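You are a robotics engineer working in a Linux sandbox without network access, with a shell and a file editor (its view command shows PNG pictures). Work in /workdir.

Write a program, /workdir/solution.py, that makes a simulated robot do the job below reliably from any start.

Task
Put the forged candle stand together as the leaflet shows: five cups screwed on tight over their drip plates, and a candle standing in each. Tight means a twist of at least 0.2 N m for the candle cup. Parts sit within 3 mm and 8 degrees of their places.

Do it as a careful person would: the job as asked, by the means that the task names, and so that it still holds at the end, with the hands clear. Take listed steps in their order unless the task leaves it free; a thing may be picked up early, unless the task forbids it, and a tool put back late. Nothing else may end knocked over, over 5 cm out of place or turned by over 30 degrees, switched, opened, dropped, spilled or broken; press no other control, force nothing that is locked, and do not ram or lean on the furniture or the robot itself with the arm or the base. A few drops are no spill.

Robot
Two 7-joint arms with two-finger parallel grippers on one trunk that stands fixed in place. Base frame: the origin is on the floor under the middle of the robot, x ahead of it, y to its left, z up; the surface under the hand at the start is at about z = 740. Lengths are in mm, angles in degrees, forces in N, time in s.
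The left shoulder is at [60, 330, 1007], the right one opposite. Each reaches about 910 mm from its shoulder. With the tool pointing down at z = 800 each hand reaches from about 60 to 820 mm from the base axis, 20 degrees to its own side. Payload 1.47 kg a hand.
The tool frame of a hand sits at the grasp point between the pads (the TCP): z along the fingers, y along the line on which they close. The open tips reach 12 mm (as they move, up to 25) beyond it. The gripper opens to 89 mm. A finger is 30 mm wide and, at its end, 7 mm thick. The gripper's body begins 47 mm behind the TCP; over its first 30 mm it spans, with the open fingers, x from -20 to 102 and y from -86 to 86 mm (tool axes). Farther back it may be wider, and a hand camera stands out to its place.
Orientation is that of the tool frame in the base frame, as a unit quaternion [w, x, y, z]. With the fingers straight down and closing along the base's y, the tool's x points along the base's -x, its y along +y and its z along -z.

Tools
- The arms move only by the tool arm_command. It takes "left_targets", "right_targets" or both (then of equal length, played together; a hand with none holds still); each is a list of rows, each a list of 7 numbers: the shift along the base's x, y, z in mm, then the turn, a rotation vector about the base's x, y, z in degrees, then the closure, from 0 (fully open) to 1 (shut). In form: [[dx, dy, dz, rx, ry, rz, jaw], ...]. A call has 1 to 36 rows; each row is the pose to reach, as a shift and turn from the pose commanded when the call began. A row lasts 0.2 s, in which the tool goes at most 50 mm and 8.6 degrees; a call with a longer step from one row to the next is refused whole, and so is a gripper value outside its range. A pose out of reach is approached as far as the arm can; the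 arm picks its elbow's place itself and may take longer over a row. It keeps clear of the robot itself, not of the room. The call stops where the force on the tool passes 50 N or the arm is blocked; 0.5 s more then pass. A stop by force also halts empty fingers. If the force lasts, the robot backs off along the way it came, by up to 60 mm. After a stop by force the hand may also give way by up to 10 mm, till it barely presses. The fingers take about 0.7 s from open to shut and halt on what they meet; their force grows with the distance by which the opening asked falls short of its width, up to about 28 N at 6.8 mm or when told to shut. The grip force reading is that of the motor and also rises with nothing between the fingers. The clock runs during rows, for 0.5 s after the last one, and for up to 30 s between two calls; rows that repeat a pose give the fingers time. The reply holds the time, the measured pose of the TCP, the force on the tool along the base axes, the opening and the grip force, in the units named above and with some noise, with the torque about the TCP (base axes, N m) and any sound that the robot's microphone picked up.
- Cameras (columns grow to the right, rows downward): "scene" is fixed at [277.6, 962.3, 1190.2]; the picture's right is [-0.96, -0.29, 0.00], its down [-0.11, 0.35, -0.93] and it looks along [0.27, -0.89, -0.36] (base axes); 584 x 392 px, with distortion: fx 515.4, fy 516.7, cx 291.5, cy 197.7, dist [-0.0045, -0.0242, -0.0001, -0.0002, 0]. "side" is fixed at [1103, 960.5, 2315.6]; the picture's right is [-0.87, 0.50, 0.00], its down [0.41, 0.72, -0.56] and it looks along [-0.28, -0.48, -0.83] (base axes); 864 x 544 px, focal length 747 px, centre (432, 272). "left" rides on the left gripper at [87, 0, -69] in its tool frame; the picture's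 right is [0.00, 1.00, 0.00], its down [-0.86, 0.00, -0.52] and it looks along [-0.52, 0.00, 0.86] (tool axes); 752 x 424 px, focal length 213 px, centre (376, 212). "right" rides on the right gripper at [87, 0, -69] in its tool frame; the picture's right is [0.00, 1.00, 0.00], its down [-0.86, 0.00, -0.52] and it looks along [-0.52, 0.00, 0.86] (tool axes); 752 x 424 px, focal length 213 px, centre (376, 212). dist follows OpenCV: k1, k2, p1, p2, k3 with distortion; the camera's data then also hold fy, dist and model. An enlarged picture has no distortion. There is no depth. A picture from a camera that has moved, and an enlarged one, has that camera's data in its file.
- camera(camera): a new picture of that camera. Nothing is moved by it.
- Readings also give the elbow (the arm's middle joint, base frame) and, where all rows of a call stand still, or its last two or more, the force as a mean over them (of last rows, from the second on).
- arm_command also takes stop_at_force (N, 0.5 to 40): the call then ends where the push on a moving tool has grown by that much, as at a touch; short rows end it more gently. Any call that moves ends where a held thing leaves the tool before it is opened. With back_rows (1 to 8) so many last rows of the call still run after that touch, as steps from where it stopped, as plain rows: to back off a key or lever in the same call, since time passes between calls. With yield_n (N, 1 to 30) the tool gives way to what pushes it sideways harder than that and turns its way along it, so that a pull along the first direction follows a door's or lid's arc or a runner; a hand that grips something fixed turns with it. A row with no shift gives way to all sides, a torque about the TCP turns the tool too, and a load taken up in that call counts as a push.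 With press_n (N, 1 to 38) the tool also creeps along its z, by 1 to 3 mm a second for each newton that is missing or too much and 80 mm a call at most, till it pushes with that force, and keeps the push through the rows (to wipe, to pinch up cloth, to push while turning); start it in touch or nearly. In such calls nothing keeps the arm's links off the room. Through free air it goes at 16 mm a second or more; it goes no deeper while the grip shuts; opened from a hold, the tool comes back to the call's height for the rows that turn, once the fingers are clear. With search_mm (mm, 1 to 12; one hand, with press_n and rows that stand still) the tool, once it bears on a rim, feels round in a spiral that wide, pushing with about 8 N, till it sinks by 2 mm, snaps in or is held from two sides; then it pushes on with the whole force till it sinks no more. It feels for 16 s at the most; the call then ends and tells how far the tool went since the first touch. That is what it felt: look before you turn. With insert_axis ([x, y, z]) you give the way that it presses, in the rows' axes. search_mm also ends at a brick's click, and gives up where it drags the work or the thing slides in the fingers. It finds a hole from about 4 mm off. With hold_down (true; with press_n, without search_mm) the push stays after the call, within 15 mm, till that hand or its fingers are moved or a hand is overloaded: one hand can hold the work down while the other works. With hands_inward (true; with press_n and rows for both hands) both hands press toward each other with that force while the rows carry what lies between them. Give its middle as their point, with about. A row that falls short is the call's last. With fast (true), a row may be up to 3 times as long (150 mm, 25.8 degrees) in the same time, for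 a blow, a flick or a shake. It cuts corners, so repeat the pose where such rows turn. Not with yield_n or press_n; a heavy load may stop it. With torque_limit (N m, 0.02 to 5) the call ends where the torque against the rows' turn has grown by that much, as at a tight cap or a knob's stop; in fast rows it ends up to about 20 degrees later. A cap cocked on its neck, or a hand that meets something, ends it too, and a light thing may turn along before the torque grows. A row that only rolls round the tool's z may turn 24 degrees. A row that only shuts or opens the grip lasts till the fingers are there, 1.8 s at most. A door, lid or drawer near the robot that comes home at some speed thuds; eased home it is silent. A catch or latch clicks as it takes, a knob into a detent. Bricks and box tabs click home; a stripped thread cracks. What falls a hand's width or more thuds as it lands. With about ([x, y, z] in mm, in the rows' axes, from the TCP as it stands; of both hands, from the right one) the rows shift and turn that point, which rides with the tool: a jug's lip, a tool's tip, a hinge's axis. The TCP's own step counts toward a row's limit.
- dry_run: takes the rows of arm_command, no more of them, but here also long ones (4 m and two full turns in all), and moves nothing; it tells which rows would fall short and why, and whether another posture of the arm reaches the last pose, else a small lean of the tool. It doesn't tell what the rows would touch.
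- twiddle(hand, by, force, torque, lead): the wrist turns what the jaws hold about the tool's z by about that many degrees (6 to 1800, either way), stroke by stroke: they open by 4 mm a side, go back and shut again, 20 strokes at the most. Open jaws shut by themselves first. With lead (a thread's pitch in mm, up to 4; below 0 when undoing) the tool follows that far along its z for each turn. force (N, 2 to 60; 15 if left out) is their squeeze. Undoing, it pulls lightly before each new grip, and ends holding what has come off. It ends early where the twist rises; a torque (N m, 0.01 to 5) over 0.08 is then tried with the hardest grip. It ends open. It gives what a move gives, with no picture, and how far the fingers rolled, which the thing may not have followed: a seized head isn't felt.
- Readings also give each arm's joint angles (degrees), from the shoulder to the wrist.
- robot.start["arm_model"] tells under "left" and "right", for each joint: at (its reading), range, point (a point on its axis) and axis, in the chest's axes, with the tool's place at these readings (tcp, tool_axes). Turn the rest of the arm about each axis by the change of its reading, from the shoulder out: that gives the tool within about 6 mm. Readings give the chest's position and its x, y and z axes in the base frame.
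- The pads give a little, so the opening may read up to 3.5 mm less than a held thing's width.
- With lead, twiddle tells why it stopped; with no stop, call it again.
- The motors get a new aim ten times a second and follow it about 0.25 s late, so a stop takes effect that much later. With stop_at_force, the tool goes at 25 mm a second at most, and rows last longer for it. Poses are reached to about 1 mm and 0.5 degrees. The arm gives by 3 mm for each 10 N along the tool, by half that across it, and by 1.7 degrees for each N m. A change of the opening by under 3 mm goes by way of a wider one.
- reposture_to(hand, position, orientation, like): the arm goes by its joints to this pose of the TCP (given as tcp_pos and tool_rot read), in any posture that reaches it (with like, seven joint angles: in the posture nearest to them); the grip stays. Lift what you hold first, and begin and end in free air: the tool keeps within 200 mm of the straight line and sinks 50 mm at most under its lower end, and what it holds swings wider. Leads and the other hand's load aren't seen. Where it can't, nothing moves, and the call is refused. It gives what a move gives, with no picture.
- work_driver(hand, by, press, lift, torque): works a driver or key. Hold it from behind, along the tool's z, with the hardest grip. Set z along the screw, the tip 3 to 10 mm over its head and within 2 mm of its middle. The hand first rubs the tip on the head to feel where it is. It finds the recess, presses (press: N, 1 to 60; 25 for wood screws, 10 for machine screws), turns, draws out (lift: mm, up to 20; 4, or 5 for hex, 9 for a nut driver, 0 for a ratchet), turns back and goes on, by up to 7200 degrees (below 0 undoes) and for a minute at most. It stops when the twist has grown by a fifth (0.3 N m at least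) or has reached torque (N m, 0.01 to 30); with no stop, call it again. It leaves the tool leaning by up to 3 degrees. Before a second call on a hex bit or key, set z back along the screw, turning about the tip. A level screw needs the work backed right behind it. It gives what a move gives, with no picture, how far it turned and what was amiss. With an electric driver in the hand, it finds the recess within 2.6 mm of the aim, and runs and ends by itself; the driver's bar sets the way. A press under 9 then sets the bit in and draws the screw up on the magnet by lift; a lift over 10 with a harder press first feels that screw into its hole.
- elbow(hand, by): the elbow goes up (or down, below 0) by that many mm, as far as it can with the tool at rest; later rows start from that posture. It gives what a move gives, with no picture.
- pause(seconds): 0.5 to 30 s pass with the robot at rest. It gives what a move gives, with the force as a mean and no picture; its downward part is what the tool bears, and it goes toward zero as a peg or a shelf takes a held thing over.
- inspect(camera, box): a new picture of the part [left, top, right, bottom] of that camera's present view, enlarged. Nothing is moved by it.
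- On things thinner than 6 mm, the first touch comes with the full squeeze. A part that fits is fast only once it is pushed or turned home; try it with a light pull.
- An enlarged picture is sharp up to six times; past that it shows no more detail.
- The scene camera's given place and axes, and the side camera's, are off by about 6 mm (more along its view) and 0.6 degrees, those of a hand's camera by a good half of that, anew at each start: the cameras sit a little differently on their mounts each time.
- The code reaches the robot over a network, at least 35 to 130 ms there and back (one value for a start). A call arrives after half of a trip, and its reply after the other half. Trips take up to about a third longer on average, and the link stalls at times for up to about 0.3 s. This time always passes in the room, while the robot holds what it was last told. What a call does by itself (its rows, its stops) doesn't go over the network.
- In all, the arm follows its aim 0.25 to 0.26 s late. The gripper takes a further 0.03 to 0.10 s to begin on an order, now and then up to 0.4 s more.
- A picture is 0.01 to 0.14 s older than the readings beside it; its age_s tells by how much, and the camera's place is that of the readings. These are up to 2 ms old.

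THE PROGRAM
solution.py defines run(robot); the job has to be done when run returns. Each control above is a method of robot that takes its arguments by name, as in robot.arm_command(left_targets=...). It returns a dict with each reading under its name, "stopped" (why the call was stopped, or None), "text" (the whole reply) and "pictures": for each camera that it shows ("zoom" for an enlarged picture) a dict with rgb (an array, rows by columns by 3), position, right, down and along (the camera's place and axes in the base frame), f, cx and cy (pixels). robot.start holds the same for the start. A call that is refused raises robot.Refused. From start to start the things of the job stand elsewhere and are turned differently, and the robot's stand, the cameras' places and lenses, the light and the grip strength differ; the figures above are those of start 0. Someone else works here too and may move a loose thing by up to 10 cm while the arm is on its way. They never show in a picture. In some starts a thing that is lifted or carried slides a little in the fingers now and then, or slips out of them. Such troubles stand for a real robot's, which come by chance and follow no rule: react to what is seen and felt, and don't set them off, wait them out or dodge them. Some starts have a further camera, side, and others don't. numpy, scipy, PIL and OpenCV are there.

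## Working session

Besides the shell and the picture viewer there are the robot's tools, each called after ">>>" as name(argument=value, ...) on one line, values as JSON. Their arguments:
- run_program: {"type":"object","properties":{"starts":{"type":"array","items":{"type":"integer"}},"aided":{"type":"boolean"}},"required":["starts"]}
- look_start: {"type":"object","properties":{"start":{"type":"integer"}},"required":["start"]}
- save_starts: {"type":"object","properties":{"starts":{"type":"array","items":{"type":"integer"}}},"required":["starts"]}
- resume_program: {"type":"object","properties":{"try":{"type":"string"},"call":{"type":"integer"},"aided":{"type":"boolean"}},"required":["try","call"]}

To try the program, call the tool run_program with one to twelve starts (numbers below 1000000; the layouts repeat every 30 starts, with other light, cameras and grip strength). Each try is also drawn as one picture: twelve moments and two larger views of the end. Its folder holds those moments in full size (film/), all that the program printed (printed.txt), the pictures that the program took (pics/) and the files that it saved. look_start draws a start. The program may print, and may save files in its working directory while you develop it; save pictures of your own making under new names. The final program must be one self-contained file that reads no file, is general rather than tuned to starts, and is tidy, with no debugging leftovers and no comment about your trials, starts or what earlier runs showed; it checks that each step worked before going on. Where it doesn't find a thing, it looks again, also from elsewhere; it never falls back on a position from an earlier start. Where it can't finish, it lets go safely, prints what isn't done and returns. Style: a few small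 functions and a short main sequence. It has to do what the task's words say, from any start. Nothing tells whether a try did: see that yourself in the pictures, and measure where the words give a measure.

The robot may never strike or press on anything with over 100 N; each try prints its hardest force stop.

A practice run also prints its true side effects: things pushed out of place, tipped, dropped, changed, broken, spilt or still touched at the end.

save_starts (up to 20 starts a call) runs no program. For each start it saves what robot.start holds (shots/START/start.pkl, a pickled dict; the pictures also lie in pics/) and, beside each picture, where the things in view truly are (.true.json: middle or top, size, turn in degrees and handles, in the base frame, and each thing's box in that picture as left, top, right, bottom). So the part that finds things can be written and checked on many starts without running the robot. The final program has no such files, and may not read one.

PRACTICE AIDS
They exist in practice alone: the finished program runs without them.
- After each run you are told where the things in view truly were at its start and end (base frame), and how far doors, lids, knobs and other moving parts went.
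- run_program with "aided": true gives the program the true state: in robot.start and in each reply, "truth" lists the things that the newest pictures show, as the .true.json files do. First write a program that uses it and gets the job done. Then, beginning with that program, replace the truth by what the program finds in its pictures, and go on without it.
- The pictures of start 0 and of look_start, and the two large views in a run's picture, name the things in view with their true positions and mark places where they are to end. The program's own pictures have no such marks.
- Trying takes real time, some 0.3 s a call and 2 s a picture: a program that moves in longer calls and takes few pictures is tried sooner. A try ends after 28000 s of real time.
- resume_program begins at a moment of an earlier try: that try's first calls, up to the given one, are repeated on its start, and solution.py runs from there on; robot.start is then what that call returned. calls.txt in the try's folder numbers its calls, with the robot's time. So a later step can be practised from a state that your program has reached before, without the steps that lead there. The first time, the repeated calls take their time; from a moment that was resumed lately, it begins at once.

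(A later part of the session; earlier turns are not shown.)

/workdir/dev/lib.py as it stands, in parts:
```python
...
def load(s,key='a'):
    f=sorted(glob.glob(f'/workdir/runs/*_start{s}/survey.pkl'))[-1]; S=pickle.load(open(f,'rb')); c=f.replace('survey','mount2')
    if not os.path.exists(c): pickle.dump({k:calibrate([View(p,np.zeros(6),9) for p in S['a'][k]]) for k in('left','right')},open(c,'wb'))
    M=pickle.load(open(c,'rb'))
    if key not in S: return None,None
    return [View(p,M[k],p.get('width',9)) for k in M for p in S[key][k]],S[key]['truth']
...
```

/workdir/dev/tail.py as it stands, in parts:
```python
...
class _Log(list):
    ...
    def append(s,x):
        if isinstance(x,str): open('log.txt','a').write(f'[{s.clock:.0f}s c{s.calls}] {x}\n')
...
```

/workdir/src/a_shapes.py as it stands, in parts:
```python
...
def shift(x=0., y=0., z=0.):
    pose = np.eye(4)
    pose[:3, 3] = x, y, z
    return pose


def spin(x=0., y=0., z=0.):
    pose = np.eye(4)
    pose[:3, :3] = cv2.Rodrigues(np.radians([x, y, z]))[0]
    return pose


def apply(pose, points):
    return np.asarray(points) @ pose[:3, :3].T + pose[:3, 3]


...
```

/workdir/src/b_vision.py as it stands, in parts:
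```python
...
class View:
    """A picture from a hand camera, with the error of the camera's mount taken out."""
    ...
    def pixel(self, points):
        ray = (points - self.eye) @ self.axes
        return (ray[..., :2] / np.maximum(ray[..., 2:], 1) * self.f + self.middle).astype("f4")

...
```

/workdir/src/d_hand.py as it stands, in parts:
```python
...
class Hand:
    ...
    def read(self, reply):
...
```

```bash
cd /workdir; cat > dev/fs.py <<'E'
import sys,glob,cv2,numpy as np
run=sys.argv[1]; d=glob.glob(f'/workdir/runs/{run}')[0]; cols=int(sys.argv[2]); ims=[]
ids=[k for a in sys.argv[3:] for k in (range(int(a.split('-')[0]),int(a.split('-')[1])+1) if '-' in a else [int(a)])]
W=min(1500//cols,752); H=W*424//752
for k in ids: ims.append(cv2.resize(cv2.imread(f'{d}/fits/{k:03d}.jpg'),(W,H),interpolation=cv2.INTER_AREA))
while len(ims)%cols: ims.append(ims[0]*0)
cv2.imwrite('/tmp/m.png',np.vstack([np.hstack(ims[i:i+cols]) for i in range(0,len(ims),cols)]))
E
python3 dev/fs.py 016_start0 3 1 3 4 6 7 10; sed -n '/c5[0-9]\]/p;/c6[0-7]\]/p' runs/016_start0/moves.txt | cut -c1-190
```

```text
[107s c51] right n=1 [  5.4   0.6 -19.8   0.    0.1  -4.7   0.7] -> [677.3, 2.7, 946.8] w=28.5 F=[0.4, 0.1, 0.5] T=[0.05, 0.03, 0.0] q=[-117  -52  122   68   39   67   15] 
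[109s c52] right n=2 [ 10.1  -0.6 -39.    0.   -0.    0.1   0.7] -> [686.5, 2.5, 906.3] w=28.5 F=[-0.1, -0.1, 1.1] T=[-0.02, 0.03, -0.02] q=[-118  -55  125   68   40   62   15] 
[110s c53] right n=1 [0. 0. 0. 0. 0. 0. 1.] -> [686.4, 2.1, 906.4] w=14.6 F=[0.1, -1.1, 1.1] T=[0.0, 0.07, -0.04] q=[-118  -55  125   68   40   63   15] 
[111s c54] right n=1 [0. 0. 3. 0. 0. 0. 1.] -> [686.4, 2.1, 906.4] w=14.6 F=[1.7, 1.0, -6.7] T=[0.04, -0.09, -0.04] q=[-118  -55  125   68   40   63   15] 
[113s c55] right n=7 [-61.7 -20.3   0.    0.    0.   -5.1   1. ] -> [633.2, -24.2, 917.5] w=12.0 F=[12.0, -4.9, 3.0] T=[-0.38, -0.59, 0.05] q=[-103  -47  117   90   38   55   18] 
[114s c56] right n=1 [0. 0. 3. 0. 0. 0. 1.] -> [632.7, -24.0, 917.6] w=12.0 F=[12.4, -4.4, -0.4] T=[-0.41, -0.59, 0.1] q=[-103  -47  117   90   38   55   18] 
[116s c57] right n=8 [-69.7 -14.5   0.    0.7   1.9  -4.8   1. ] -> [563.0, -30.2, 920.9] w=12.7 F=[10.7, 3.0, 3.8] T=[0.65, -0.81, 0.09] q=[-87 -38 110 106  36  51  23] 
[117s c58] right n=1 [0. 0. 3. 0. 0. 0. 1.] -> [561.7, -30.2, 920.7] w=12.7 F=[10.7, 4.2, 0.7] T=[0.72, -0.75, 0.14] q=[-87 -38 110 106  35  51  23] 
[119s c59] right n=7 [-60.4 -28.7   0.   -2.4   0.4  -5.7   1. ] -> [501.0, -59.2, 921.5] w=13.4 F=[8.3, 2.8, 2.6] T=[0.66, -0.44, 0.2] q=[-70 -34  97 119  30  50  31] 
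[120s c60] right n=1 [0. 0. 3. 0. 0. 0. 1.] -> [500.1, -59.6, 921.2] w=13.4 F=[10.5, 3.6, -3.4] T=[0.78, -0.61, 0.26] q=[-69 -34  96 119  30  50  31] 
[122s c61] right n=7 [-60.5 -19.6   0.   -0.2  -0.4  -5.4   1. ] -> [438.7, -78.6, 921.6] w=13.4 F=[8.1, 3.3, -0.7] T=[0.75, -0.45, 0.15] q=[-49 -35  81 130  31  51  38] 
[122s c62] right n=1 [0.  0.  2.6 0.  0.  0.  1. ] -> [438.7, -78.7, 921.6] w=13.4 F=[8.8, 1.9, -5.1] T=[0.81, -0.47, 0.19] q=[-49 -36  81 130  31  51  37] 
[124s c63] right n=7 [-60.7 -20.8   0.   -0.5  -0.7  -5.    1. ] -> [377.5, -100.1, 922.7] w=13.6 F=[9.0, -0.7, -1.7] T=[0.63, -0.38, 0.09] q=[-32 -44  69 140  33  56  42] 
[125s c64] right n=1 [ 0.   0.  -0.5  0.   0.   0.   1. ] -> [377.4, -100.2, 922.7] w=13.6 F=[7.3, 0.5, -1.3] T=[0.59, -0.34, 0.06] q=[-32 -44  69 140  33  56  42] 
[127s c65] right n=1 [0.  0.  0.  0.  0.  0.  0.7] -> [377.0, -100.2, 922.9] w=29.2 F=[0.3, -0.5, 0.2] T=[-0.01, -0.02, 0.0] q=[-32 -44  68 140  33  56  42] 
[128s c66] right n=3 [-11.    6.1  49.2  -0.3   0.3  -0.3   0.7] -> [363.3, -95.1, 969.3] w=29.2 F=[0.3, 0.6, -0.5] T=[0.0, 0.05, -0.03] q=[-29 -46  62 135  29  66  44] 
```

View /tmp/m.png

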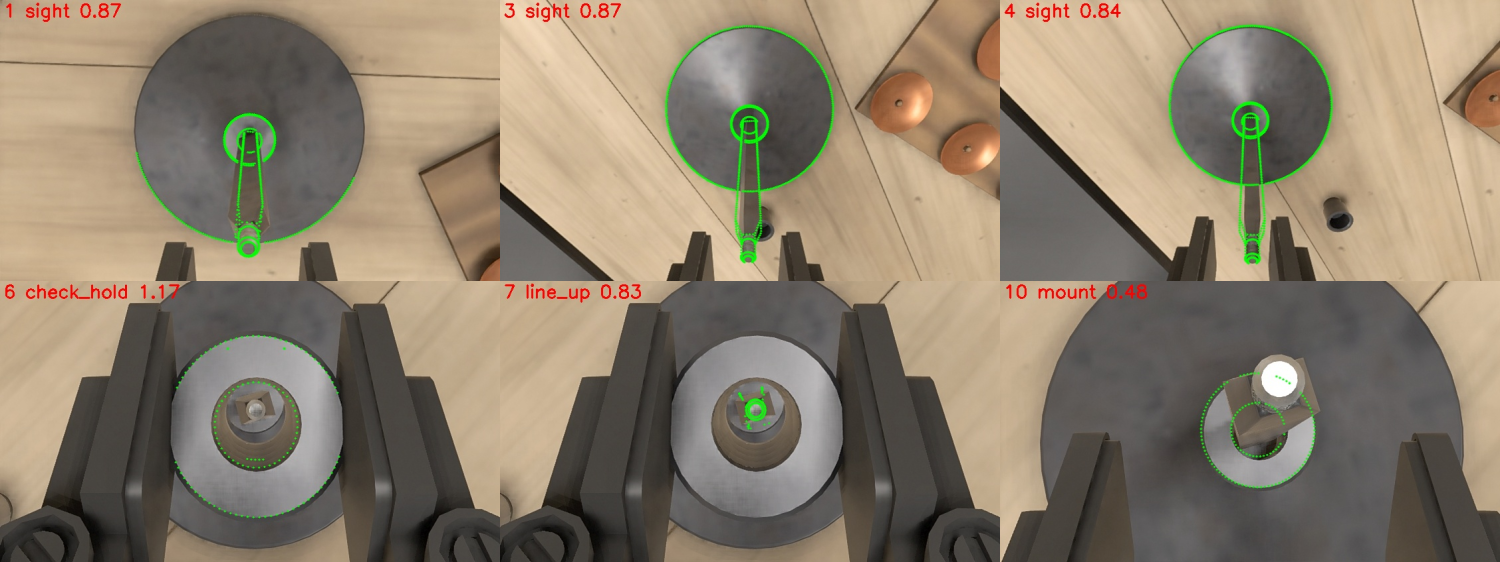

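```bash
cd /workdir; sed -n '/c10[5-9]\]/p;/c11[0-2]\]/p' runs/016_start0/moves.txt | cut -c1-160; cat >> dev/lib.py <<'E'
def getfit(run,n):
    who,edges,pose,d,spread,blockers,kw,p,sc,truth=pickle.load(open(glob.glob(f'/workdir/runs/{run}')[0]+f'/fits/{n:03d}.pkl','rb'))
    v=View.__new__(View); v.__dict__=dict(d,rgb=cv2.imdecode(d['rgb'],1)); return edges.astype(float),pose,v,spread,blockers,kw,p,sc,truth
def getviews(f):
    out=[]
    for d in pickle.load(open(f,'rb')): v=View.__new__(View); v.__dict__=d; out.append(v)
    return out
def rectify(v,pose,R,k,g=.7):
    y,x=np.mgrid[R:-R:-1/k,-R:R:1/k]; return cv2.remap((255*(v.rgb/255.)**g).astype('u1'),v.pixel(apply(pose,np.dstack([x,y,0*x]))),None,2)
E
python3 - <<'E'
exec(open('/workdir/dev/lib.py').read())
ims=[]
for n,p,yaw in((10,(380.3,-101.6),-121),(9,(380.1,-101.3),-121),(4,(381,-101.6),-121),(1,(688.3,2),-68)):
    v=getfit('016_start0',n)[2]; print(v.eye,v.f); im=rectify(v,shift(*p,918)@spin(z=yaw),12,15)
    for t in(-6,6): im[::5,180+15*t]=(0,255,0)
    for t in(-4,4): im[180+15*t,::5]=(0,255,0)
    ims.append(im)
cv2.imwrite('/tmp/m.png',np.hstack(ims)[...,::-1])
E
```

```text
[208s c105] right n=2 [ -0.1  -0.  -40.    0.   -0.    0.1   0.7] -> [458.4, -143.5, 903.5] w=27.9 F=[-0.7, 0.9, 0.2] T=[-0.01, 0.0, 0.01] q=[-22  -2  47 129   
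[209s c106] right n=1 [0. 0. 0. 0. 0. 0. 1.] -> [458.7, -143.7, 903.6] w=10.9 F=[0.6, 0.0, -0.5] T=[0.02, 0.02, -0.08] q=[-22  -2  47 129   1  52 -38] 
[210s c107] right n=1 [0.  0.  2.6 0.  0.  0.  1. ] -> [458.7, -143.7, 903.6] w=10.9 F=[3.1, 1.7, -5.7] T=[0.07, -0.12, -0.16] q=[-22  -2  47 129   2  52 -38] 
[211s c108] right n=5 [-39.   21.5   0.   -0.1   0.1  -1.3   1. ] -> [422.0, -125.2, 904.5] w=8.0 F=[5.4, -4.3, -6.2] T=[-0.07, -0.16, -0.02] q=[-19  -8  48 134
[212s c109] right n=1 [0.  0.  1.2 0.  0.  0.  1. ] -> [421.6, -124.8, 904.9] w=8.0 F=[5.4, -4.5, -6.3] T=[-0.05, -0.25, -0.01] q=[-19  -9  48 134   7  52 -37] 
[214s c110] right n=5 [-41.8  24.5   0.    0.5   0.3  -1.3   1. ] -> [379.2, -101.5, 904.4] w=8.0 F=[5.2, -5.5, -6.0] T=[-0.01, -0.2, -0.02] q=[-17 -16  51 138 
[214s c111] right n=1 [ 0.   0.  -1.8  0.   0.   0.   1. ] -> [379.3, -101.6, 904.3] w=8.0 F=[4.7, -6.4, -3.6] T=[-0.03, 0.0, 0.11] q=[-17 -16  51 138  15  53 -
[216s c112] right n=1 [0.  0.  0.  0.  0.  0.  0.7] -> [379.7, -102.0, 904.0] w=23.4 F=[0.6, 1.3, 0.7] T=[0.01, 0.0, 0.01] q=[-17 -16  51 138  15  53 -36] 
[ 376.99  -91.99 1018.57] 1062.2
[ 390.31 -113.64 1156.8 ] 1039.5
[ 424.18  -23.26 1026.22] 428.6
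[ 739.39    3.09 1056.58] 671.1
```

View /tmp/m.png

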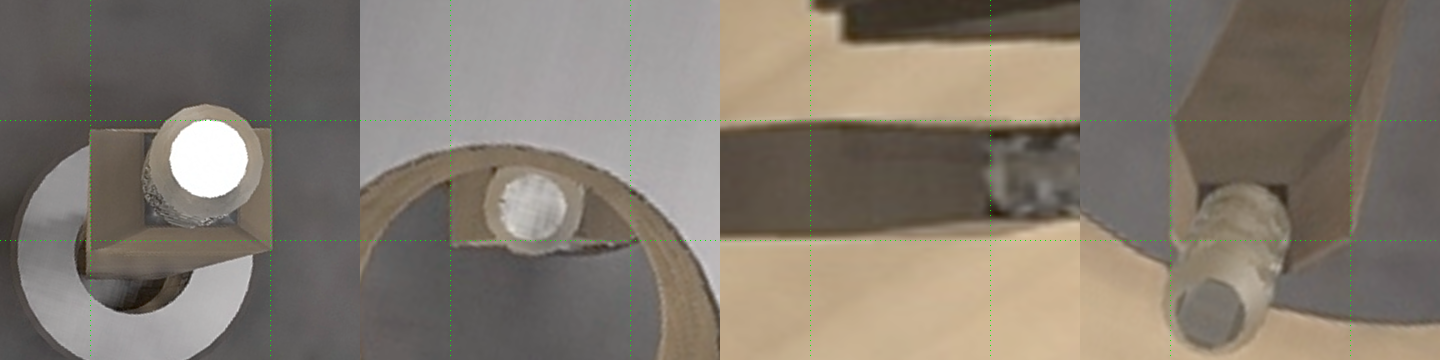

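```bash
cd /workdir && ls && wc -l src/*.py && cat src/a_shapes.py src/b_vision.py
```

```text
__pycache__
dev
pics
runs
shots
solution.py
src
start0
  191 src/a_shapes.py
  108 src/b_vision.py
  181 src/c_find.py
  174 src/d_hand.py
  325 src/e_scene.py
  151 src/f_job.py
 1130 total
"""Puts the forged candle stand together: foot, stack, drip plates, cups and candles.

Lengths are in mm and angles in degrees. A pose is a 4 x 4 matrix in the base frame.
"""
from collections import namedtuple
from functools import lru_cache
from operator import itemgetter

import cv2
import numpy as np
from scipy import ndimage
from scipy.spatial import cKDTree
from scipy.spatial.transform import Rotation

TABLE = 740.
UP = np.array([0., 0., 1.])
NOTHING = np.zeros((0, 3))
first = itemgetter(0)


class Trouble(Exception):
    """A step did not work."""


# ---------------------------------------------------------------- poses

def shift(x=0., y=0., z=0.):
    pose = np.eye(4)
    pose[:3, 3] = x, y, z
    return pose


def spin(x=0., y=0., z=0.):
    pose = np.eye(4)
    pose[:3, :3] = cv2.Rodrigues(np.radians([x, y, z]))[0]
    return pose


def apply(pose, points):
    return np.asarray(points) @ pose[:3, :3].T + pose[:3, 3]


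def nudged(pose, step, pivot):
    """The pose shifted by step[:3] and turned by step[3:] about the pivot."""
    return shift(*(pivot + step[:3])) @ spin(*step[3:]) @ shift(*-pivot) @ pose


def step_between(a, b):
    turn = Rotation.from_matrix(b[:3, :3] @ a[:3, :3].T).as_rotvec(degrees=True)
    return np.r_[b[:3, 3] - a[:3, 3], turn]


def unit(v):
    return v / (np.linalg.norm(v, axis=-1, keepdims=True) + 1e-9)


def heading(v):
    return np.degrees(np.arctan2(v[1], v[0]))


def wrap(angle, period=360):
    return (angle + period / 2) % period - period / 2


def aim(point, yaw, tilt=0):
    """A tool pose: fingers down and camera toward the yaw, then the fingers tilted that way."""
    return shift(*point) @ spin(z=yaw) @ spin(y=-tilt) @ spin(x=180)


def lean(pose):
    return np.degrees(np.arccos(np.clip(pose[2, 2], -1, 1)))


# ---------------------------------------------------------------- the parts

def mesh(grid):
    """Samples on the edges of a tube of rings: point, tangent, both face normals, kind of edge.

    The kind is 1 for a sharp edge, 0 for one that shows only as an outline, -1 for a hollow one.
    """
    after = np.roll(grid, -1, 1)
    normal = unit(np.cross(after[:-1] - grid[1:], after[1:] - grid[:-1]))
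    padded = np.concatenate([0 * normal[:1], normal, 0 * normal[:1]])
    a, b, one, other = (np.vstack([t.reshape(-1, 3) for t in pair]) for pair in (
        (grid, grid[:-1]), (after, grid[1:]), (padded[:-1], normal), (padded[1:], np.roll(normal, 1, 1))))
    kind = np.where(np.sum(np.cross(one, other) * (b - a), 1) > 1e-6, -1, np.sum(one * other, 1) < .85)
    count = (np.linalg.norm(b - a, axis=1) / 2 + 1).astype(int)
    part = np.concatenate([(np.arange(n) + .5) / n for n in count])[:, None]
    a, b, one, other, kind = (np.repeat(t, count, 0) for t in (a, b, one, other, kind))
    return np.c_[a + part * (b - a), unit(b - a), one, other, kind]


def lathe(*profile, at=np.eye(4)):
    """A round body from (radius, height) pairs."""
    angle = np.linspace(0, 2 * np.pi, 48, endpoint=False)
    return mesh(np.array([apply(at, np.c_[r * np.cos(angle), r * np.sin(angle), z + 0 * angle]) for r, z in profile]))


def block(*profile):
    """A square-edged body from (half length, half width, height) triples."""
    return mesh(np.array([[(x, y, z), (-x, y, z), (-x, -y, z), (x, -y, z)] for x, y, z in profile], float))


def stud(at):
    return lathe((3, 0), (3, 8.7), (2.1, 10), at=at)


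def scrolled_arm(span, rise, scroll_at, scroll, hole):
    parts = [block((*hole, 0), (15, 15, 0), (15, 15, 16), (hole[0] + 1.2, hole[1] + 1.2, 16), (*hole, 14.8))]
    bend = rise - 7
    arc = [(15, 3, 0)] + [(span - bend + bend * np.sin(a), 3 + bend - bend * np.cos(a), a)
                          for a in np.linspace(0, np.pi / 2, 7)]
    for side in (spin(), spin(z=180)):
        parts += [mesh(np.array([apply(side, [(x - t * np.sin(a), y, z + t * np.cos(a))
                                              for y, t in ((8, 3), (-8, 3), (-8, -3), (8, -3))]) for x, z, a in arc])),
                  lathe((scroll - 2.5, -6), (scroll, -6), (scroll, 6), (scroll - 2.5, 6),
                        at=side @ shift(scroll_at, 0, 7 + scroll) @ spin(x=90)),
                  lathe((12, -4), (12, 0), (3, 0), at=side @ shift(span, 0, rise)),
                  stud(side @ shift(span, 0, rise))]
    return np.vstack(parts)


# A part is gripped at grip over its base, where it has that width; the fingertips may go depth lower.
Kind = namedtuple("Kind", "edges colour height width grip depth")
KINDS = {
    "foot": Kind(np.vstack([lathe((80, 0), (80, 9.2), (17, 19)), lathe((17, 19), (17, 24), (8, 24)),
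                            block((6, 4, 24), (6, 4, 178), (3, 3, 188)), stud(shift(z=191))]), "iron", 201, 10, 155, 16),
    "sleeve": Kind(lathe((7.5, 0), (15.9, 0), (15.9, 6), (14.5, 6.1), (14.5, 55.9), (15.9, 56), (15.9, 62), (7.5, 62)),
                   "iron", 62, 32, 58, 14),
    "long arm": Kind(scrolled_arm(125, 46, 79, 15.5, (6.5, 4.5)), "iron", 16, 30, 13, 10.5),
    "collar": Kind(lathe((8.7, 0), (12.5, 0), (15.7, 3.5), (17.6, 8.5), (18, 13), (17.6, 17.5), (15.7, 22.5),
                         (12.5, 26), (8.7, 26), (7.7, 25)), "brass", 26, 36, 13, 10),
    "short arm": Kind(scrolled_arm(88, 40, 51, 12, (4.5, 6.5)), "iron", 16, 30, 13, 10.5),
    "spindle": Kind(lathe((8.7, 0), (13.7, 0), (13.7, 5), (11, 6), (9.8, 17), (12, 23), (9.8, 29), (11, 40), (13.7, 41),
                          (13.7, 46), (8.7, 46), (7.7, 45)), "steel", 46, 27, 43, 13),
    "plate": Kind(lathe((3.4, 0), (10, 0), (19, 2.6), (26.5, 6.6), (26.5, 8), (19, 4.1), (10, 1.5), (3.4, 1.5)),
                  "copper", 8, 53, 7.3, 11),
    "cup": Kind(lathe((3, 0), (11, 0), (11, 6), (13.6, 12), (13.6, 31), (15, 33), (15, 34), (12.25, 34), (11.05, 32.8)),
                "iron", 34, 29, 29, 15),
    "candle": Kind(lathe((.1, 0), (10.5, 0), (10.5, 80), (8, 87), (2, 92), (.7, 92), (.7, 99)), "wax", 92, 21, 60, 18),
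}
STACK = {"sleeve": 24, "long arm": 86, "collar": 102, "short arm": 128, "spindle": 144}
SEATS = {"long arm": (125, 46), "short arm": (88, 40)}
COUNTS = {**dict.fromkeys(STACK, 1), "plate": 5, "cup": 5, "candle": 5}


class Thing:
    """A part, or the stand with all that is on it."""

    def __init__(self, name, pose):
        self.name, self.pose, self.kind = name, pose, KINDS[name]
        self.edges, self.parts = self.kind.edges, []
        self.outline = OUTLINES[name]

    def points(self):
        return apply(self.pose, self.outline)

    def add(self, part):
        """Takes the part on where it now is."""
        place = np.linalg.inv(self.pose) @ part.pose
        edges = part.edges.copy()
        edges[:, :12] = (edges[:, :12].reshape(-1, 3) @ place[:3, :3].T).reshape(-1, 12)
        edges[:, :3] += place[:3, 3]
        self.edges, self.outline = np.r_[self.edges, edges], np.r_[self.outline, apply(place, part.outline)]
        self.parts.append((part.name, place))

    def places(self, name):
        return [place for other, place in self.parts if other == name]


def thinned(points, spacing):
    return points[np.unique(np.round(points / spacing), axis=0, return_index=True)[1]]


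OUTLINES = {name: thinned(kind.edges[:, :3], 4.5) for name, kind in KINDS.items()}


def fingertip(width):
    """How far the fingers reach beyond the TCP at this opening."""
    return np.sqrt(55 ** 2 - (35.5 - .491 * (89 - width)) ** 2) - 30


@lru_cache(None)
def gripper(width):
    """Boxes (low corner, high corner) round the fingers, their links, the body and the camera, in tool axes."""
    half, tip = width / 2, fingertip(width)
    side = np.array([[(-15.5, half, tip - 14), (15.5, half + 9, tip)], [(-15.5, half, -35), (15.5, half + 18, tip - 14)],
                     [(-18, half, -80), (18, 52 + .38 * width, -35)]])
    return np.r_[side, np.sort(side * (1, -1, 1), 1),
                 [[(-20, -52, -80), (33, 52, -47)], [(-57, -52, -140), (38, 52, -80)], [(-48, -48, -290), (48, 48, -140)],
                  [(70, -15, -100), (110, 15, -62)], [(36, -15, -125), (95, 15, -90)]]]


# ---------------------------------------------------------------- pictures

CAMERA = shift(86.63, .05, -69.25) @ spin(y=-31.14) @ spin(z=90)


class View:
    """A picture from a hand camera, with the error of the camera's mount taken out."""

    def __init__(self, picture, mount, width):
        self.rgb, self.f, self.width = picture["rgb"], picture["f"], width
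        self.middle = np.array([picture["cx"], picture["cy"]]) - .5
        self.given = np.eye(4)
        self.given[:3] = np.array([picture[k] for k in ("right", "down", "along", "position")]).T
        self.tool = self.given @ np.linalg.inv(CAMERA)
        self.correct(mount)
        self.fields = {}

    def correct(self, mount):
        pose = self.given @ shift(*mount[:3]) @ spin(*mount[3:])
        self.eye, self.axes = pose[:3, 3], pose[:3, :3]

    def pixel(self, points):
        ray = (points - self.eye) @ self.axes
        return (ray[..., :2] / np.maximum(ray[..., 2:], 1) * self.f + self.middle).astype("f4")

    def shows(self, points):
        """Which points are in the picture and not behind the gripper."""
        uv = self.pixel(points)
        rays = apply(np.linalg.inv(self.tool), points) - CAMERA[:3, 3]
        cuts = (gripper(self.width)[:7, :, None] - CAMERA[:3, 3]) / rays
        behind = np.any(cuts.min(1).max(2) < np.minimum(cuts.max(1).min(2), 1), 0) & (rays[:, 0] < 0)
        return np.all((uv > 2) & (uv < np.array(self.rgb.shape[1::-1]) - 3), 1) & ~behind

    def field(self, blur):
        """Direction of the edges as a doubled angle; its length tells how they stand out."""
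        if blur not in self.fields:
            image = cv2.GaussianBlur(np.sqrt(self.rgb.astype("f4") + 4), (0, 0), .6 + .4 * blur)
            gx, gy = cv2.Sobel(image, cv2.CV_32F, 1, 0), cv2.Sobel(image, cv2.CV_32F, 0, 1)
            xx, yy, xy = (cv2.transform(a * b, np.ones((1, 3))) for a, b in ((gx, gx), (gy, gy), (gx, gy)))
            scale = np.sqrt((xx + yy + 1e-6) * (cv2.GaussianBlur(xx + yy, (0, 0), 2.5 + blur) + 6 / (1 + blur)))
            self.fields[blur] = cv2.GaussianBlur(np.dstack([(xx - yy) / scale, 2 * xy / scale]), (0, 0), .4 + .7 * blur)
        return self.fields[blur]


def visible(edges, pose, view, blockers):
    """Points and tangents of the edges that should show in the view."""
    to_eye = apply(np.linalg.inv(pose), view.eye) - edges[:, :3]
    one, other = (np.einsum("ij,ij->i", edges[:, k:k + 3], to_eye) > 0 for k in (6, 9))
    points = np.r_[apply(pose, edges[:, :3]), blockers]
    some = np.flatnonzero(np.where(edges[:, 12] > 0, one | other, (one != other) & (edges[:, 12] == 0)))
    some = some[view.shows(points[some])]
    depth = np.linalg.norm(points - view.eye, axis=1)
    cell = (view.pixel(points) * depth[:len(edges)].mean() / view.f / 2.5).clip(0, 999).astype(int) @ (1, 1000)
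    cell = np.unique(cell, return_inverse=True)[1]
    nearest = np.full(len(points), np.inf)
    np.minimum.at(nearest, cell, depth)
    some = some[depth[some] < nearest[cell[some]] + 10]
    return points[some], edges[some, 3:6] @ pose[:3, :3].T


def matcher(edges, pose, pivot, views, blockers, blur):
    """A function that rates small steps from the pose by how well the edges lie on those of the views."""
    terms, total = [], 0
    for view in views:
        points, tangents = visible(edges, pose, view, blockers)
        if len(points) < 10:
            continue
        some = np.linspace(0, len(points) - 1, min(len(points), 80 + 400 // len(views))).astype(int)
        points, tangents = points[some], tangents[some]
        uv = view.pixel(points)
        u, v = unit(view.pixel(points + .5 * tangents) - uv).T
        moves = np.r_[np.eye(3)[:, None] + 0 * points, np.cross(np.radians(np.eye(3))[:, None], points - pivot)]
        slope = (view.pixel(points + moves) - view.pixel(points - moves)) / 2
        pixels = blur * view.f / np.linalg.norm(pivot - view.eye)
        terms.append((view.field(min((0, 2, 4, 8), key=lambda b: abs(b - pixels))), uv, slope.reshape(6, -1),
                      np.c_[v * v - u * u, -2 * u * v].ravel()))
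        total += len(points)

    def rate(steps):
        score = np.zeros(len(steps))
        for field, uv, slope, direction in terms:
            where = (steps.astype("f4") @ slope).reshape(len(steps), -1, 2) + uv
            score += cv2.remap(field, where, None, cv2.INTER_LINEAR).reshape(len(steps), -1) @ direction
        return score / max(total, 1)
    return rate


def fit(edges, pose, views, spread, blockers=NOTHING, blurs=(1, .4, 0), axes=np.eye(3), size=100):
    """The pose within the spread (three shifts, three turns, along the axes) that fits the views, and its score."""
    rng = np.random.default_rng(0)
    pivot = apply(pose, edges[:, :3].mean(0))
    basis = np.kron(np.eye(2), axes.T) * np.array(spread, float)[:, None]
    crowd, best = rng.uniform(-1, 1, (4 * size, 6)), np.zeros(6)
    crowd[0] = 0
    for blur in blurs:
        middle = best @ basis
        rate = matcher(edges, nudged(pose, middle, pivot), pivot + middle[:3], views, blockers, blur)
        score = rate(crowd @ basis - middle)
        for _ in range(10):
            order = np.argsort(-score)[:size]
            crowd, score = crowd[order], score[order]
            a, b, c = rng.integers(size, size=(3, size))
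            trial = np.clip(crowd[a // 2] + .6 * (crowd[b] - crowd[c]) + rng.normal(0, .002, (size, 6)), -1, 1)
            crowd, score = np.r_[crowd, trial], np.r_[score, rate(trial @ basis - middle)]
        best = crowd[score.argmax()]
    return nudged(pose, best @ basis, pivot), score.max()
```

```bash
cd /workdir && cat src/c_find.py src/d_hand.py
```

```text
# ---------------------------------------------------------------- finding things

# Logarithms of red/green and green/blue, counted from the colour of the table.
PALETTE = {"table": [(0, 0), (.01, -.03)], "iron": [(-.11, -.22), (-.06, -.13)],
           "wax": [(-.08, .03), (-.03, .1), (.03, .2)], "brown": [(.1, .05)],
           "copper": [(.27, .16), (.39, .23)], "brass": [(.08, .4), (.15, .7)]}
COLOURS = [*PALETTE, "white", "dark"]
CELL = np.array([3., 3., 7.])
CORNER = np.array([130., -750., TABLE + 4])
GRID = (340, 530, 14)


def colours(view):
    """For each pixel its place in COLOURS, from 1; 0 where the gripper shows."""
    image = np.log(cv2.GaussianBlur(view.rgb.astype("f4"), (0, 0), .6) + 10)
    spots = np.mgrid[250:850:8, -500:650:8, TABLE:TABLE + 1].reshape(3, -1).T
    u, v = view.pixel(spots).astype(int).T
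    inside = (u > 100) & (u < 650) & (v > 0) & (v < 240)
    red, green, blue = (image - np.median(image[v[inside], u[inside]], 0)).transpose(2, 0, 1)
    found = np.argmin([np.min([np.hypot(1.7 * (red - green - a), green - blue - b) for a, b in shades], 0)
                       for shades in PALETTE.values()], 0)
    found[(found == 1) & (green > .15)] = COLOURS.index("white")
    found[(found == 0) & (green < -.5)] = COLOURS.index("dark")
    rows, columns = np.mgrid[4:len(found):8, 4:found.shape[1]:8]
    rays = np.c_[(np.c_[columns.ravel(), rows.ravel()] - view.middle) / view.f, np.ones(rows.size)] @ view.axes.T
    free = cv2.erode(view.shows(view.eye + 300 * rays).reshape(rows.shape).astype("u1"), np.ones((3, 3)))
    return (found + 1).astype("u1") * cv2.resize(free, found.shape[::-1], interpolation=cv2.INTER_NEAREST)


def calibrate(views):
    """The error of a camera's mount: that for which its views agree on the grain of the table."""
    middle = np.mean([view.eye[1] for view in views])
    spots = np.mgrid[230:900:1.5, middle - 420:middle + 380:1.5, TABLE:TABLE + 1][..., 0].transpose(1, 2, 0)
    greys = [np.log(view.rgb.astype("f4").mean(2) + 4) for view in views]
    bares = [cv2.erode(cv2.medianBlur((colours(view) == 1).astype("u1"), 3), np.ones((9, 9)), borderValue=0)
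             for view in views]
    mount = np.zeros(6)
    for blur in (4, 4, 3, 2, 2, 1.2, 1.2, 1.2, 1.2):
        terms, used = [], []
        for view, grey, bare in zip(views, greys, bares):
            uv, ray = view.pixel(spots), spots[::3, ::3] - view.eye
            bare = cv2.remap(bare, uv, None, cv2.INTER_NEAREST).astype("f4")
            grey = cv2.remap(grey, uv, None, cv2.INTER_LINEAR) * bare
            grain = np.subtract(*(cv2.GaussianBlur(grey, (0, 0), s) / (cv2.GaussianBlur(bare, (0, 0), s) + 1e-4)
                                  for s in (blur, 2.5 * blur)))
            gx, gy = (g[::3, ::3] for g in np.gradient(grain, 1.5))
            slope = np.dstack([gx, gy, -(gx * ray[..., 0] + gy * ray[..., 1]) / ray[..., 2]])
            terms.append(np.dstack([grain[::3, ::3], slope @ view.axes, np.radians(np.cross(ray, slope)) @ view.axes]))
            used.append((bare[::3, ::3] > 0) & (np.linalg.norm(ray, axis=2) < 520))
        terms, used = np.array(terms), np.array(used)
        terms = (terms - (terms * used[..., None]).sum(0) / (used.sum(0)[..., None] + 1e-6))[used & (used.sum(0) > 1)]
        error, slope = terms[:, 0], terms[:, 1:]
        weighted = slope.T / (1 + (error / 3 / np.median(abs(error))) ** 2)
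        mount += 1.5 * np.linalg.solve(weighted @ slope, weighted @ error)
        for view in views:
            view.correct(mount)
    return mount


def vote(views):
    """For each colour, the share of the views that see it through each cell of a grid over the table."""
    votes = np.zeros((len(COLOURS), GRID[2], *GRID[:2]), "f4")
    spots = np.indices(GRID[:2]).transpose(1, 2, 0) * CELL[:2] + CORNER[:2]
    for view in views:
        found = colours(view)
        weight = np.clip(2.2 - np.linalg.norm(spots - view.eye[:2], axis=2) / 280, 0, 1).astype("f4")
        lens = np.c_[np.eye(3, 2) * view.f, np.r_[view.middle, 1]] @ view.axes.T
        for level in range(GRID[2]):
            warp = lens @ np.c_[(0, CELL[1], 0), (CELL[0], 0, 0), CORNER + level * CELL * UP - view.eye]
            seen = cv2.warpPerspective(found, warp, GRID[1::-1], flags=cv2.INTER_NEAREST | cv2.WARP_INVERSE_MAP)
            for index in range(len(COLOURS)):
                votes[index, level] += (seen == index + 1) * weight
    votes /= np.maximum(votes.sum(0), 1.2)
    return dict(zip(COLOURS, votes.transpose(0, 2, 3, 1)))


def regions(share, least):
    """The cells of each region of at least that many cells in which the share is high."""
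    labels, _ = ndimage.label(ndimage.binary_opening(ndimage.uniform_filter(share, 3) > .55, iterations=3))
    return [np.argwhere(labels == label) for label in np.flatnonzero(np.bincount(labels.ravel())[1:] > least) + 1]


def fixtures(votes):
    """Points on the candle rack, on the plates' board and round the leaflet."""
    points = [NOTHING]
    wood = votes["brown"][..., 1] + votes["copper"][..., 1] + votes["wax"][..., 1] / 2
    for share, least in ((wood, 700), (votes["white"][..., 0], 2500)):
        for cells in regions(share, least):
            middle, sides, turn = cv2.minAreaRect((cells * CELL[:2] + CORNER[:2]).astype("f4"))
            x, y = np.array(sides) / 2 - 3
            height = 260 if share is not wood else 22 if min(sides) < 90 else 8
            box = np.mgrid[-x:x:40j, -y:y:40j, height:0:-20].reshape(3, -1).T
            box = box[(box[:, 2] == height) | (abs(box[:, :2]) > (x - 1, y - 1)).any(1)]
            points.append(apply(shift(*middle, TABLE) @ spin(z=turn), box))
    return np.vstack(points)


def table_top(votes):
    """Which cells are over the table and off the leaflet."""
    top = np.zeros(GRID[:2], "u1")
    top[tuple(max(regions(votes["table"][..., 0], 0), key=len).T)] = 1
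    top = ndimage.binary_fill_holes(cv2.morphologyEx(top, cv2.MORPH_CLOSE, np.ones((25, 25))))
    return ndimage.binary_erosion(top, iterations=5)


def resting(name):
    """The ways in which such a thing rests over the origin: first as it is laid out, then as it may fall."""
    turns = {"foot": (), "plate": (0, 180), "cup": (90, 180), "candle": (0, 90)}.get(name, (90,))
    fallen = [spin(x=turn) @ shift(z=-KINDS[name].height / 2) for turn in turns]
    return [shift(z=TABLE + {"plate": 16, "candle": 6}.get(name, 0)),
            *(shift(z=TABLE - apply(pose, KINDS[name].edges[:, :3])[:, 2].min()) @ pose for pose in fallen)]


def guesses(name, rest, votes, count):
    """The poses at which the shape best fills cells of its colour and has other cells round it."""
    own = {"steel": ("iron", "white", "dark"), "iron": ("iron", "dark")}.get(KINDS[name].colour, [KINDS[name].colour])
    evidence = np.ascontiguousarray(.2 * (sum(votes.values()) - votes["table"]) + .8 * sum(votes[c] for c in own))
    body = thinned(apply(rest, KINDS[name].edges[:, :3]), 4)
    body = body[body[:, 2] < TABLE + 95]
    halo = np.vstack([body + apply(spin(z=turn), (11, 0, 0)) for turn in range(0, 360, 45)])
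    halo = halo[cKDTree(body[:, :2]).query(halo[:, :2])[0] > 8]
    if name == "spindle":                   # its sides mirror the table
        body, halo = (points[points[:, 2] > body[:, 2].max() - 8] for points in (body, halo))
    cells = np.argwhere(evidence[..., :8].max(2) > .5)
    yaws = np.arange(0, 360, 8) if name in SEATS or abs(rest[2, 2]) < .9 else [0]

    def share(points, yaw):
        points = apply(spin(z=yaw), points[np.random.default_rng(0).integers(len(points), size=120)])
        x, y, z = np.round((points - CORNER * UP) / CELL).astype(int).T
        index = (cells @ (GRID[1], 1))[:, None] * GRID[2] + (x * GRID[1] + y) * GRID[2] + z.clip(0)
        return evidence.take(index, mode="clip").mean(1)
    scores = np.array([share(body, yaw) - .6 * share(halo, yaw) for yaw in yaws])
    best, found = scores.max(0), []
    while len(found) < count and best.max(initial=0) > .1:
        index = best.argmax()
        turned = spin(z=yaws[scores[:, index].argmax()]) @ rest
        found.append((best[index], shift(*cells[index] * CELL[:2] + CORNER[:2]) @ turned))
        best[np.linalg.norm(cells - cells[index], axis=1) < 7] = 0
    return found


def nearest_views(views, point, count=5):
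    return sorted((view for view in views if view.shows(point[None])[0]),
                  key=lambda view: np.linalg.norm(view.eye - point))[:count]


def erase(votes, points):
    """Takes what lies under or over the points out of the votes."""
    covered = np.zeros(GRID[:2], bool)
    covered[tuple(np.round((points - CORNER) / CELL).astype(int)[:, :2].clip(0, np.array(GRID[:2]) - 1).T)] = True
    covered = ndimage.binary_dilation(ndimage.binary_fill_holes(ndimage.binary_dilation(covered, iterations=2)))
    for share in votes.values():
        share[covered] = 0


def search(views, votes, wanted, known):
    """The wanted things, by name and number, as far as the views show them beside the known ones."""
    found = []
    for fallen, least in ((False, .9), (False, .6), (True, .55)):
        rated = []
        for name, number in wanted.items():
            missing = number - sum(thing.name == name for thing in found)
            for way, rest in enumerate(resting(name)[:None if fallen else 1] * (missing > 0)):
                for fill, pose in guesses(name, rest, votes, missing + 6):
                    tilt = 15 if fallen else 4 * (name == "candle")
                    turn = 10 * (name in SEATS or abs(rest[2, 2]) < .9)
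                    pose, score = fit(KINDS[name].edges, pose, nearest_views(views, pose[:3, 3]),
                                      (7, 7, 4 * fallen, tilt, tilt, turn), blurs=(2, 0), size=50)
                    rated.append((score + fill / 2, name, pose))
                    LOG.append((fallen, name, way, pose[:3, 3].round(), round(score, 2), round(float(fill), 2)))
        for score, name, pose in sorted(rated, key=lambda entry: -entry[0]):
            thing = Thing(name, pose)
            others = cKDTree(np.vstack([NOTHING, *(other.points() for other in known + found)]))
            if (score > least and sum(other.name == name for other in found) < wanted[name]
                    and np.mean(others.query(thing.points())[0] < 4) < .15):
                found.append(thing)
                thing.score = score
                erase(votes, thing.points()[thing.points()[:, 2] < TABLE + 110])
    return found


# ---------------------------------------------------------------- the hands

UPPER_ARM, FOREARM, REACH = 297.7, 351.2, 640
MARGINS = np.array([2, 3, 6, 2, 3, 6, 3, 8, 10, 8, 8])


class Hand:
    """An arm with its gripper and camera. It may hold a thing, whose pose in tool axes is then hold."""

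    def __init__(self, robot, side):
        self.robot, self.side, self.sign = robot, side, 1 if side == "left" else -1
        self.shoulder = np.array([60., 330 * self.sign, 1007])
        self.rest = aim((300, 580 * self.sign, 1060), 50 * self.sign)
        self.lens = robot.start["pictures"][side]
        self.mount, self.bias, self.lag = np.zeros((3, 6))
        self.held, self.hold, self.jaw = None, None, 0.
        self.read(robot.start)

    def read(self, reply):
        self.reading = shift(*reply[f"{self.side}_tcp_pos"])
        self.reading[:3, :3] = Rotation.from_quat(np.roll(reply[f"{self.side}_tool_rot"], -1)).as_matrix()
        self.pose = nudged(self.reading, self.bias, self.reading[:3, 3])
        self.width, self.force = reply[f"{self.side}_grip_width"], np.array(reply[f"{self.side}_contact_force"])
        if self.held:
            self.held.pose = self.pose @ self.hold
        return reply

    def call(self, tool, **arguments):
        try:
            reply = self.read(getattr(self.robot, tool)(**arguments))
        except self.robot.Refused as refusal:
            raise Trouble(f"the {self.side} hand refused: {refusal}")
        if self.held and self.width < self.held.kind.width / 2:
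            name, self.held = self.held.name, None
            raise Trouble(f"the {name} left the fingers")
        return reply

    def send(self, steps, **options):
        rows = [[*map(float, step), self.jaw] for step in steps]
        return self.call("arm_command", **{f"{self.side}_targets": rows}, **options)["stopped"]

    def grip(self, width):
        self.jaw = float(1 - width / 89)
        self.send([np.zeros(6)])

    def look(self, points=None):
        """A picture, enlarged round the points if there are any. It also tells where the tool truly is."""
        if points is None:
            picture = self.robot.camera(camera=self.side)["pictures"][self.side]
        else:
            rays = apply(np.linalg.inv(self.pose @ CAMERA), points)
            uv = rays[:, :2] / rays[:, 2:].clip(20) * self.lens["f"] + (self.lens["cx"], self.lens["cy"])
            size = np.array(self.lens["rgb"].shape[1::-1])
            half = np.clip(max((np.ptp(uv, axis=0) + 30) / size), 1 / 5, 1) * size / 2
            middle = np.clip((uv.min(0) + uv.max(0)) / 2, half, size - half)
            box = np.r_[middle - half, middle + half].astype(int).tolist()
            picture = self.robot.inspect(camera=self.side, box=box)["pictures"]["zoom"]
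        view = View(picture, self.mount, self.width)
        self.bias, self.pose = step_between(self.reading, view.tool), view.tool
        return view

    def joints(self, pose):
        """Where the flange, the wrist and the raised elbow are for this pose of the tool."""
        flange = pose[:3, 3] - 246.8 * pose[:3, 2]
        back = self.shoulder - flange
        wrist = flange + 76 * unit(back - pose[:3, 2] * (back @ pose[:3, 2]))
        way, span = unit(wrist - self.shoulder), np.linalg.norm(wrist - self.shoulder)
        along = (span ** 2 + UPPER_ARM ** 2 - FOREARM ** 2) / 2 / span
        rise = np.sqrt(max(UPPER_ARM ** 2 - along ** 2, 0))
        return flange, wrist, self.shoulder + along * way + rise * unit(UP - way * way[2])

    def stretch(self, pose):
        return np.linalg.norm(self.joints(pose)[1] - self.shoulder)

    def twist(self, pose):
        """How far the camera is turned from facing away from the shoulder, and the bearing of that way."""
        bearing = heading(pose[:3, 3] - 246.8 * pose[:3, 2] - self.shoulder)
        return wrap(heading(pose[:3, 1]) + 90 - bearing), bearing

    def reaches(self, pose):
        flange, wrist, _ = self.joints(pose)
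        return (260 < np.linalg.norm(wrist - self.shoulder) < REACH and abs(self.twist(pose)[0]) < 135
                and np.linalg.norm((wrist - self.shoulder)[:2]) > 150 and flange[0] > 230)

    def drawn_in(self, pose):
        """The pose moved toward the shoulder as far as the arm needs."""
        for _ in range(6):
            back = self.shoulder - self.joints(pose)[1]
            if back @ back <= REACH ** 2:
                break
            pose = shift(*(back - REACH * unit(back))[:2]) @ pose
        return pose

    def room(self, pose, width, points):
        """The space, beyond a margin, between the arm at this pose and the points or the table."""
        boxes, local = gripper(width), apply(np.linalg.inv(pose), points)
        local = local[np.all(abs(local - (25, 0, -130)) < (125, 125, 195), 1)]
        outside = np.maximum(boxes[:, :1] - local, local - boxes[:, 1:]).clip(0)
        gaps = np.linalg.norm(outside, axis=2).min(1, initial=40)
        floor = (boxes * pose[2, :3]).min(1).sum(1) + pose[2, 3] - TABLE + 30 * (MARGINS < 4)
        room = (np.minimum(gaps, floor) - MARGINS).min()
        flange, wrist, elbow = self.joints(pose)
        points = points[points[:, 2] > min(flange[2], wrist[2], elbow[2]) - 100]
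        for a, b in ((flange, wrist), (wrist, elbow)):
            part = np.clip((points - a) @ (b - a) / ((b - a) @ (b - a)), 0, 1)
            room = min(room, np.linalg.norm(points - a - part[:, None] * (b - a), axis=1).min(initial=200) - 65)
        return room

    def trace(self, corners, pace):
        """Evenly spaced poses through the corners, turning the way that keeps the wrist within its range."""
        poses = []
        for a, b in zip(corners, corners[1:]):
            swing = sum(self.twist(b)) - sum(self.twist(a))
            rest = step_between(a, spin(z=-swing) @ b)[3:]
            way = b[:3, 3] - a[:3, 3]
            count = int(max(np.linalg.norm(way) / pace, np.hypot(swing, np.linalg.norm(rest)) / 7.5)) + 1
            for part in np.arange(1, count + 1) / count:
                pose = spin(z=part * swing) @ spin(*part * rest) @ a
                pose[:3, 3] = a[:3, 3] + part * way
                poses.append(self.drawn_in(pose))
        return poses

    def move(self, *corners, pace=35, touch=None):
        """Goes through the corners. With touch it ends at that force, and tells whether it did."""
        poses = self.trace([self.pose, *corners], pace)
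        for index in range(0, len(poses), 22):
            start, some = nudged(self.pose, -self.lag, self.pose[:3, 3]), poses[index:index + 22]
            options = {"stop_at_force": touch} if touch else {}
            stopped = self.send([step_between(start, pose) for pose in some], **options)
            miss = step_between(some[-1], self.pose)
            self.lag = .7 * miss * (not stopped and abs(miss).max() < 3)
            if stopped and touch and "as much as was asked" in stopped:
                return True
            if stopped and abs(miss).max() > 4:
                raise Trouble(stopped)
        return False

    def route(self, goal, points):
        """The corners of a low way to the goal that is clear of the points, and the room on it."""
        tree, ways = cKDTree(points), []
        load = apply(self.hold, thinned(self.held.outline, 10)) if self.held else NOTHING
        lowest = min(self.pose[2, 3], goal[2, 3])
        for height in np.arange(lowest, 1200, 30):
            corners = [self.drawn_in(shift(z=max(height - end[2, 3], 0)) @ end) for end in (self.pose, goal)] + [goal]
            poses = self.trace([self.pose, *corners], 25)
            rooms = np.array([min(self.room(pose, self.width, points), 30,
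                                  tree.query(apply(pose, load), distance_upper_bound=35)[0].min(initial=35) - 5,
                                  apply(pose, load)[:, 2].min(initial=2000) - TABLE) for pose in poses])
            ends = np.min([np.linalg.norm([pose[:3, 3] - end[:3, 3] for pose in poses], axis=1)
                           for end in (self.pose, goal)], 0)
            ways.append((np.min(rooms - np.minimum(ends / 3, 22)), corners))
            if ways[-1][0] > 0:
                break
        return max(ways, key=first)

    def travel(self, goal, points):
        room, corners = self.route(goal, points)
        if room < -18:
            raise Trouble(f"no clear way for the {self.side} hand")
        self.move(*corners)

    def rests(self):
        return np.linalg.norm(self.pose[:3, 3] - self.rest[:3, 3]) < 20

    def unwind(self):
        """Takes up the working posture, elbow raised and wrist in mid range, at the rest pose."""
        pose = self.rest
        twist, bearing = self.twist(pose)
        self.call("reposture_to", hand=self.side, position=pose[:3, 3].tolist(),
                  orientation=np.roll(Rotation.from_matrix(pose[:3, :3]).as_quat(), 1).tolist(),
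                  like=[-self.sign * float(bearing), 0, 0, 115, 0, 60, self.sign * float(twist)])
        self.lag = np.zeros(6)
```

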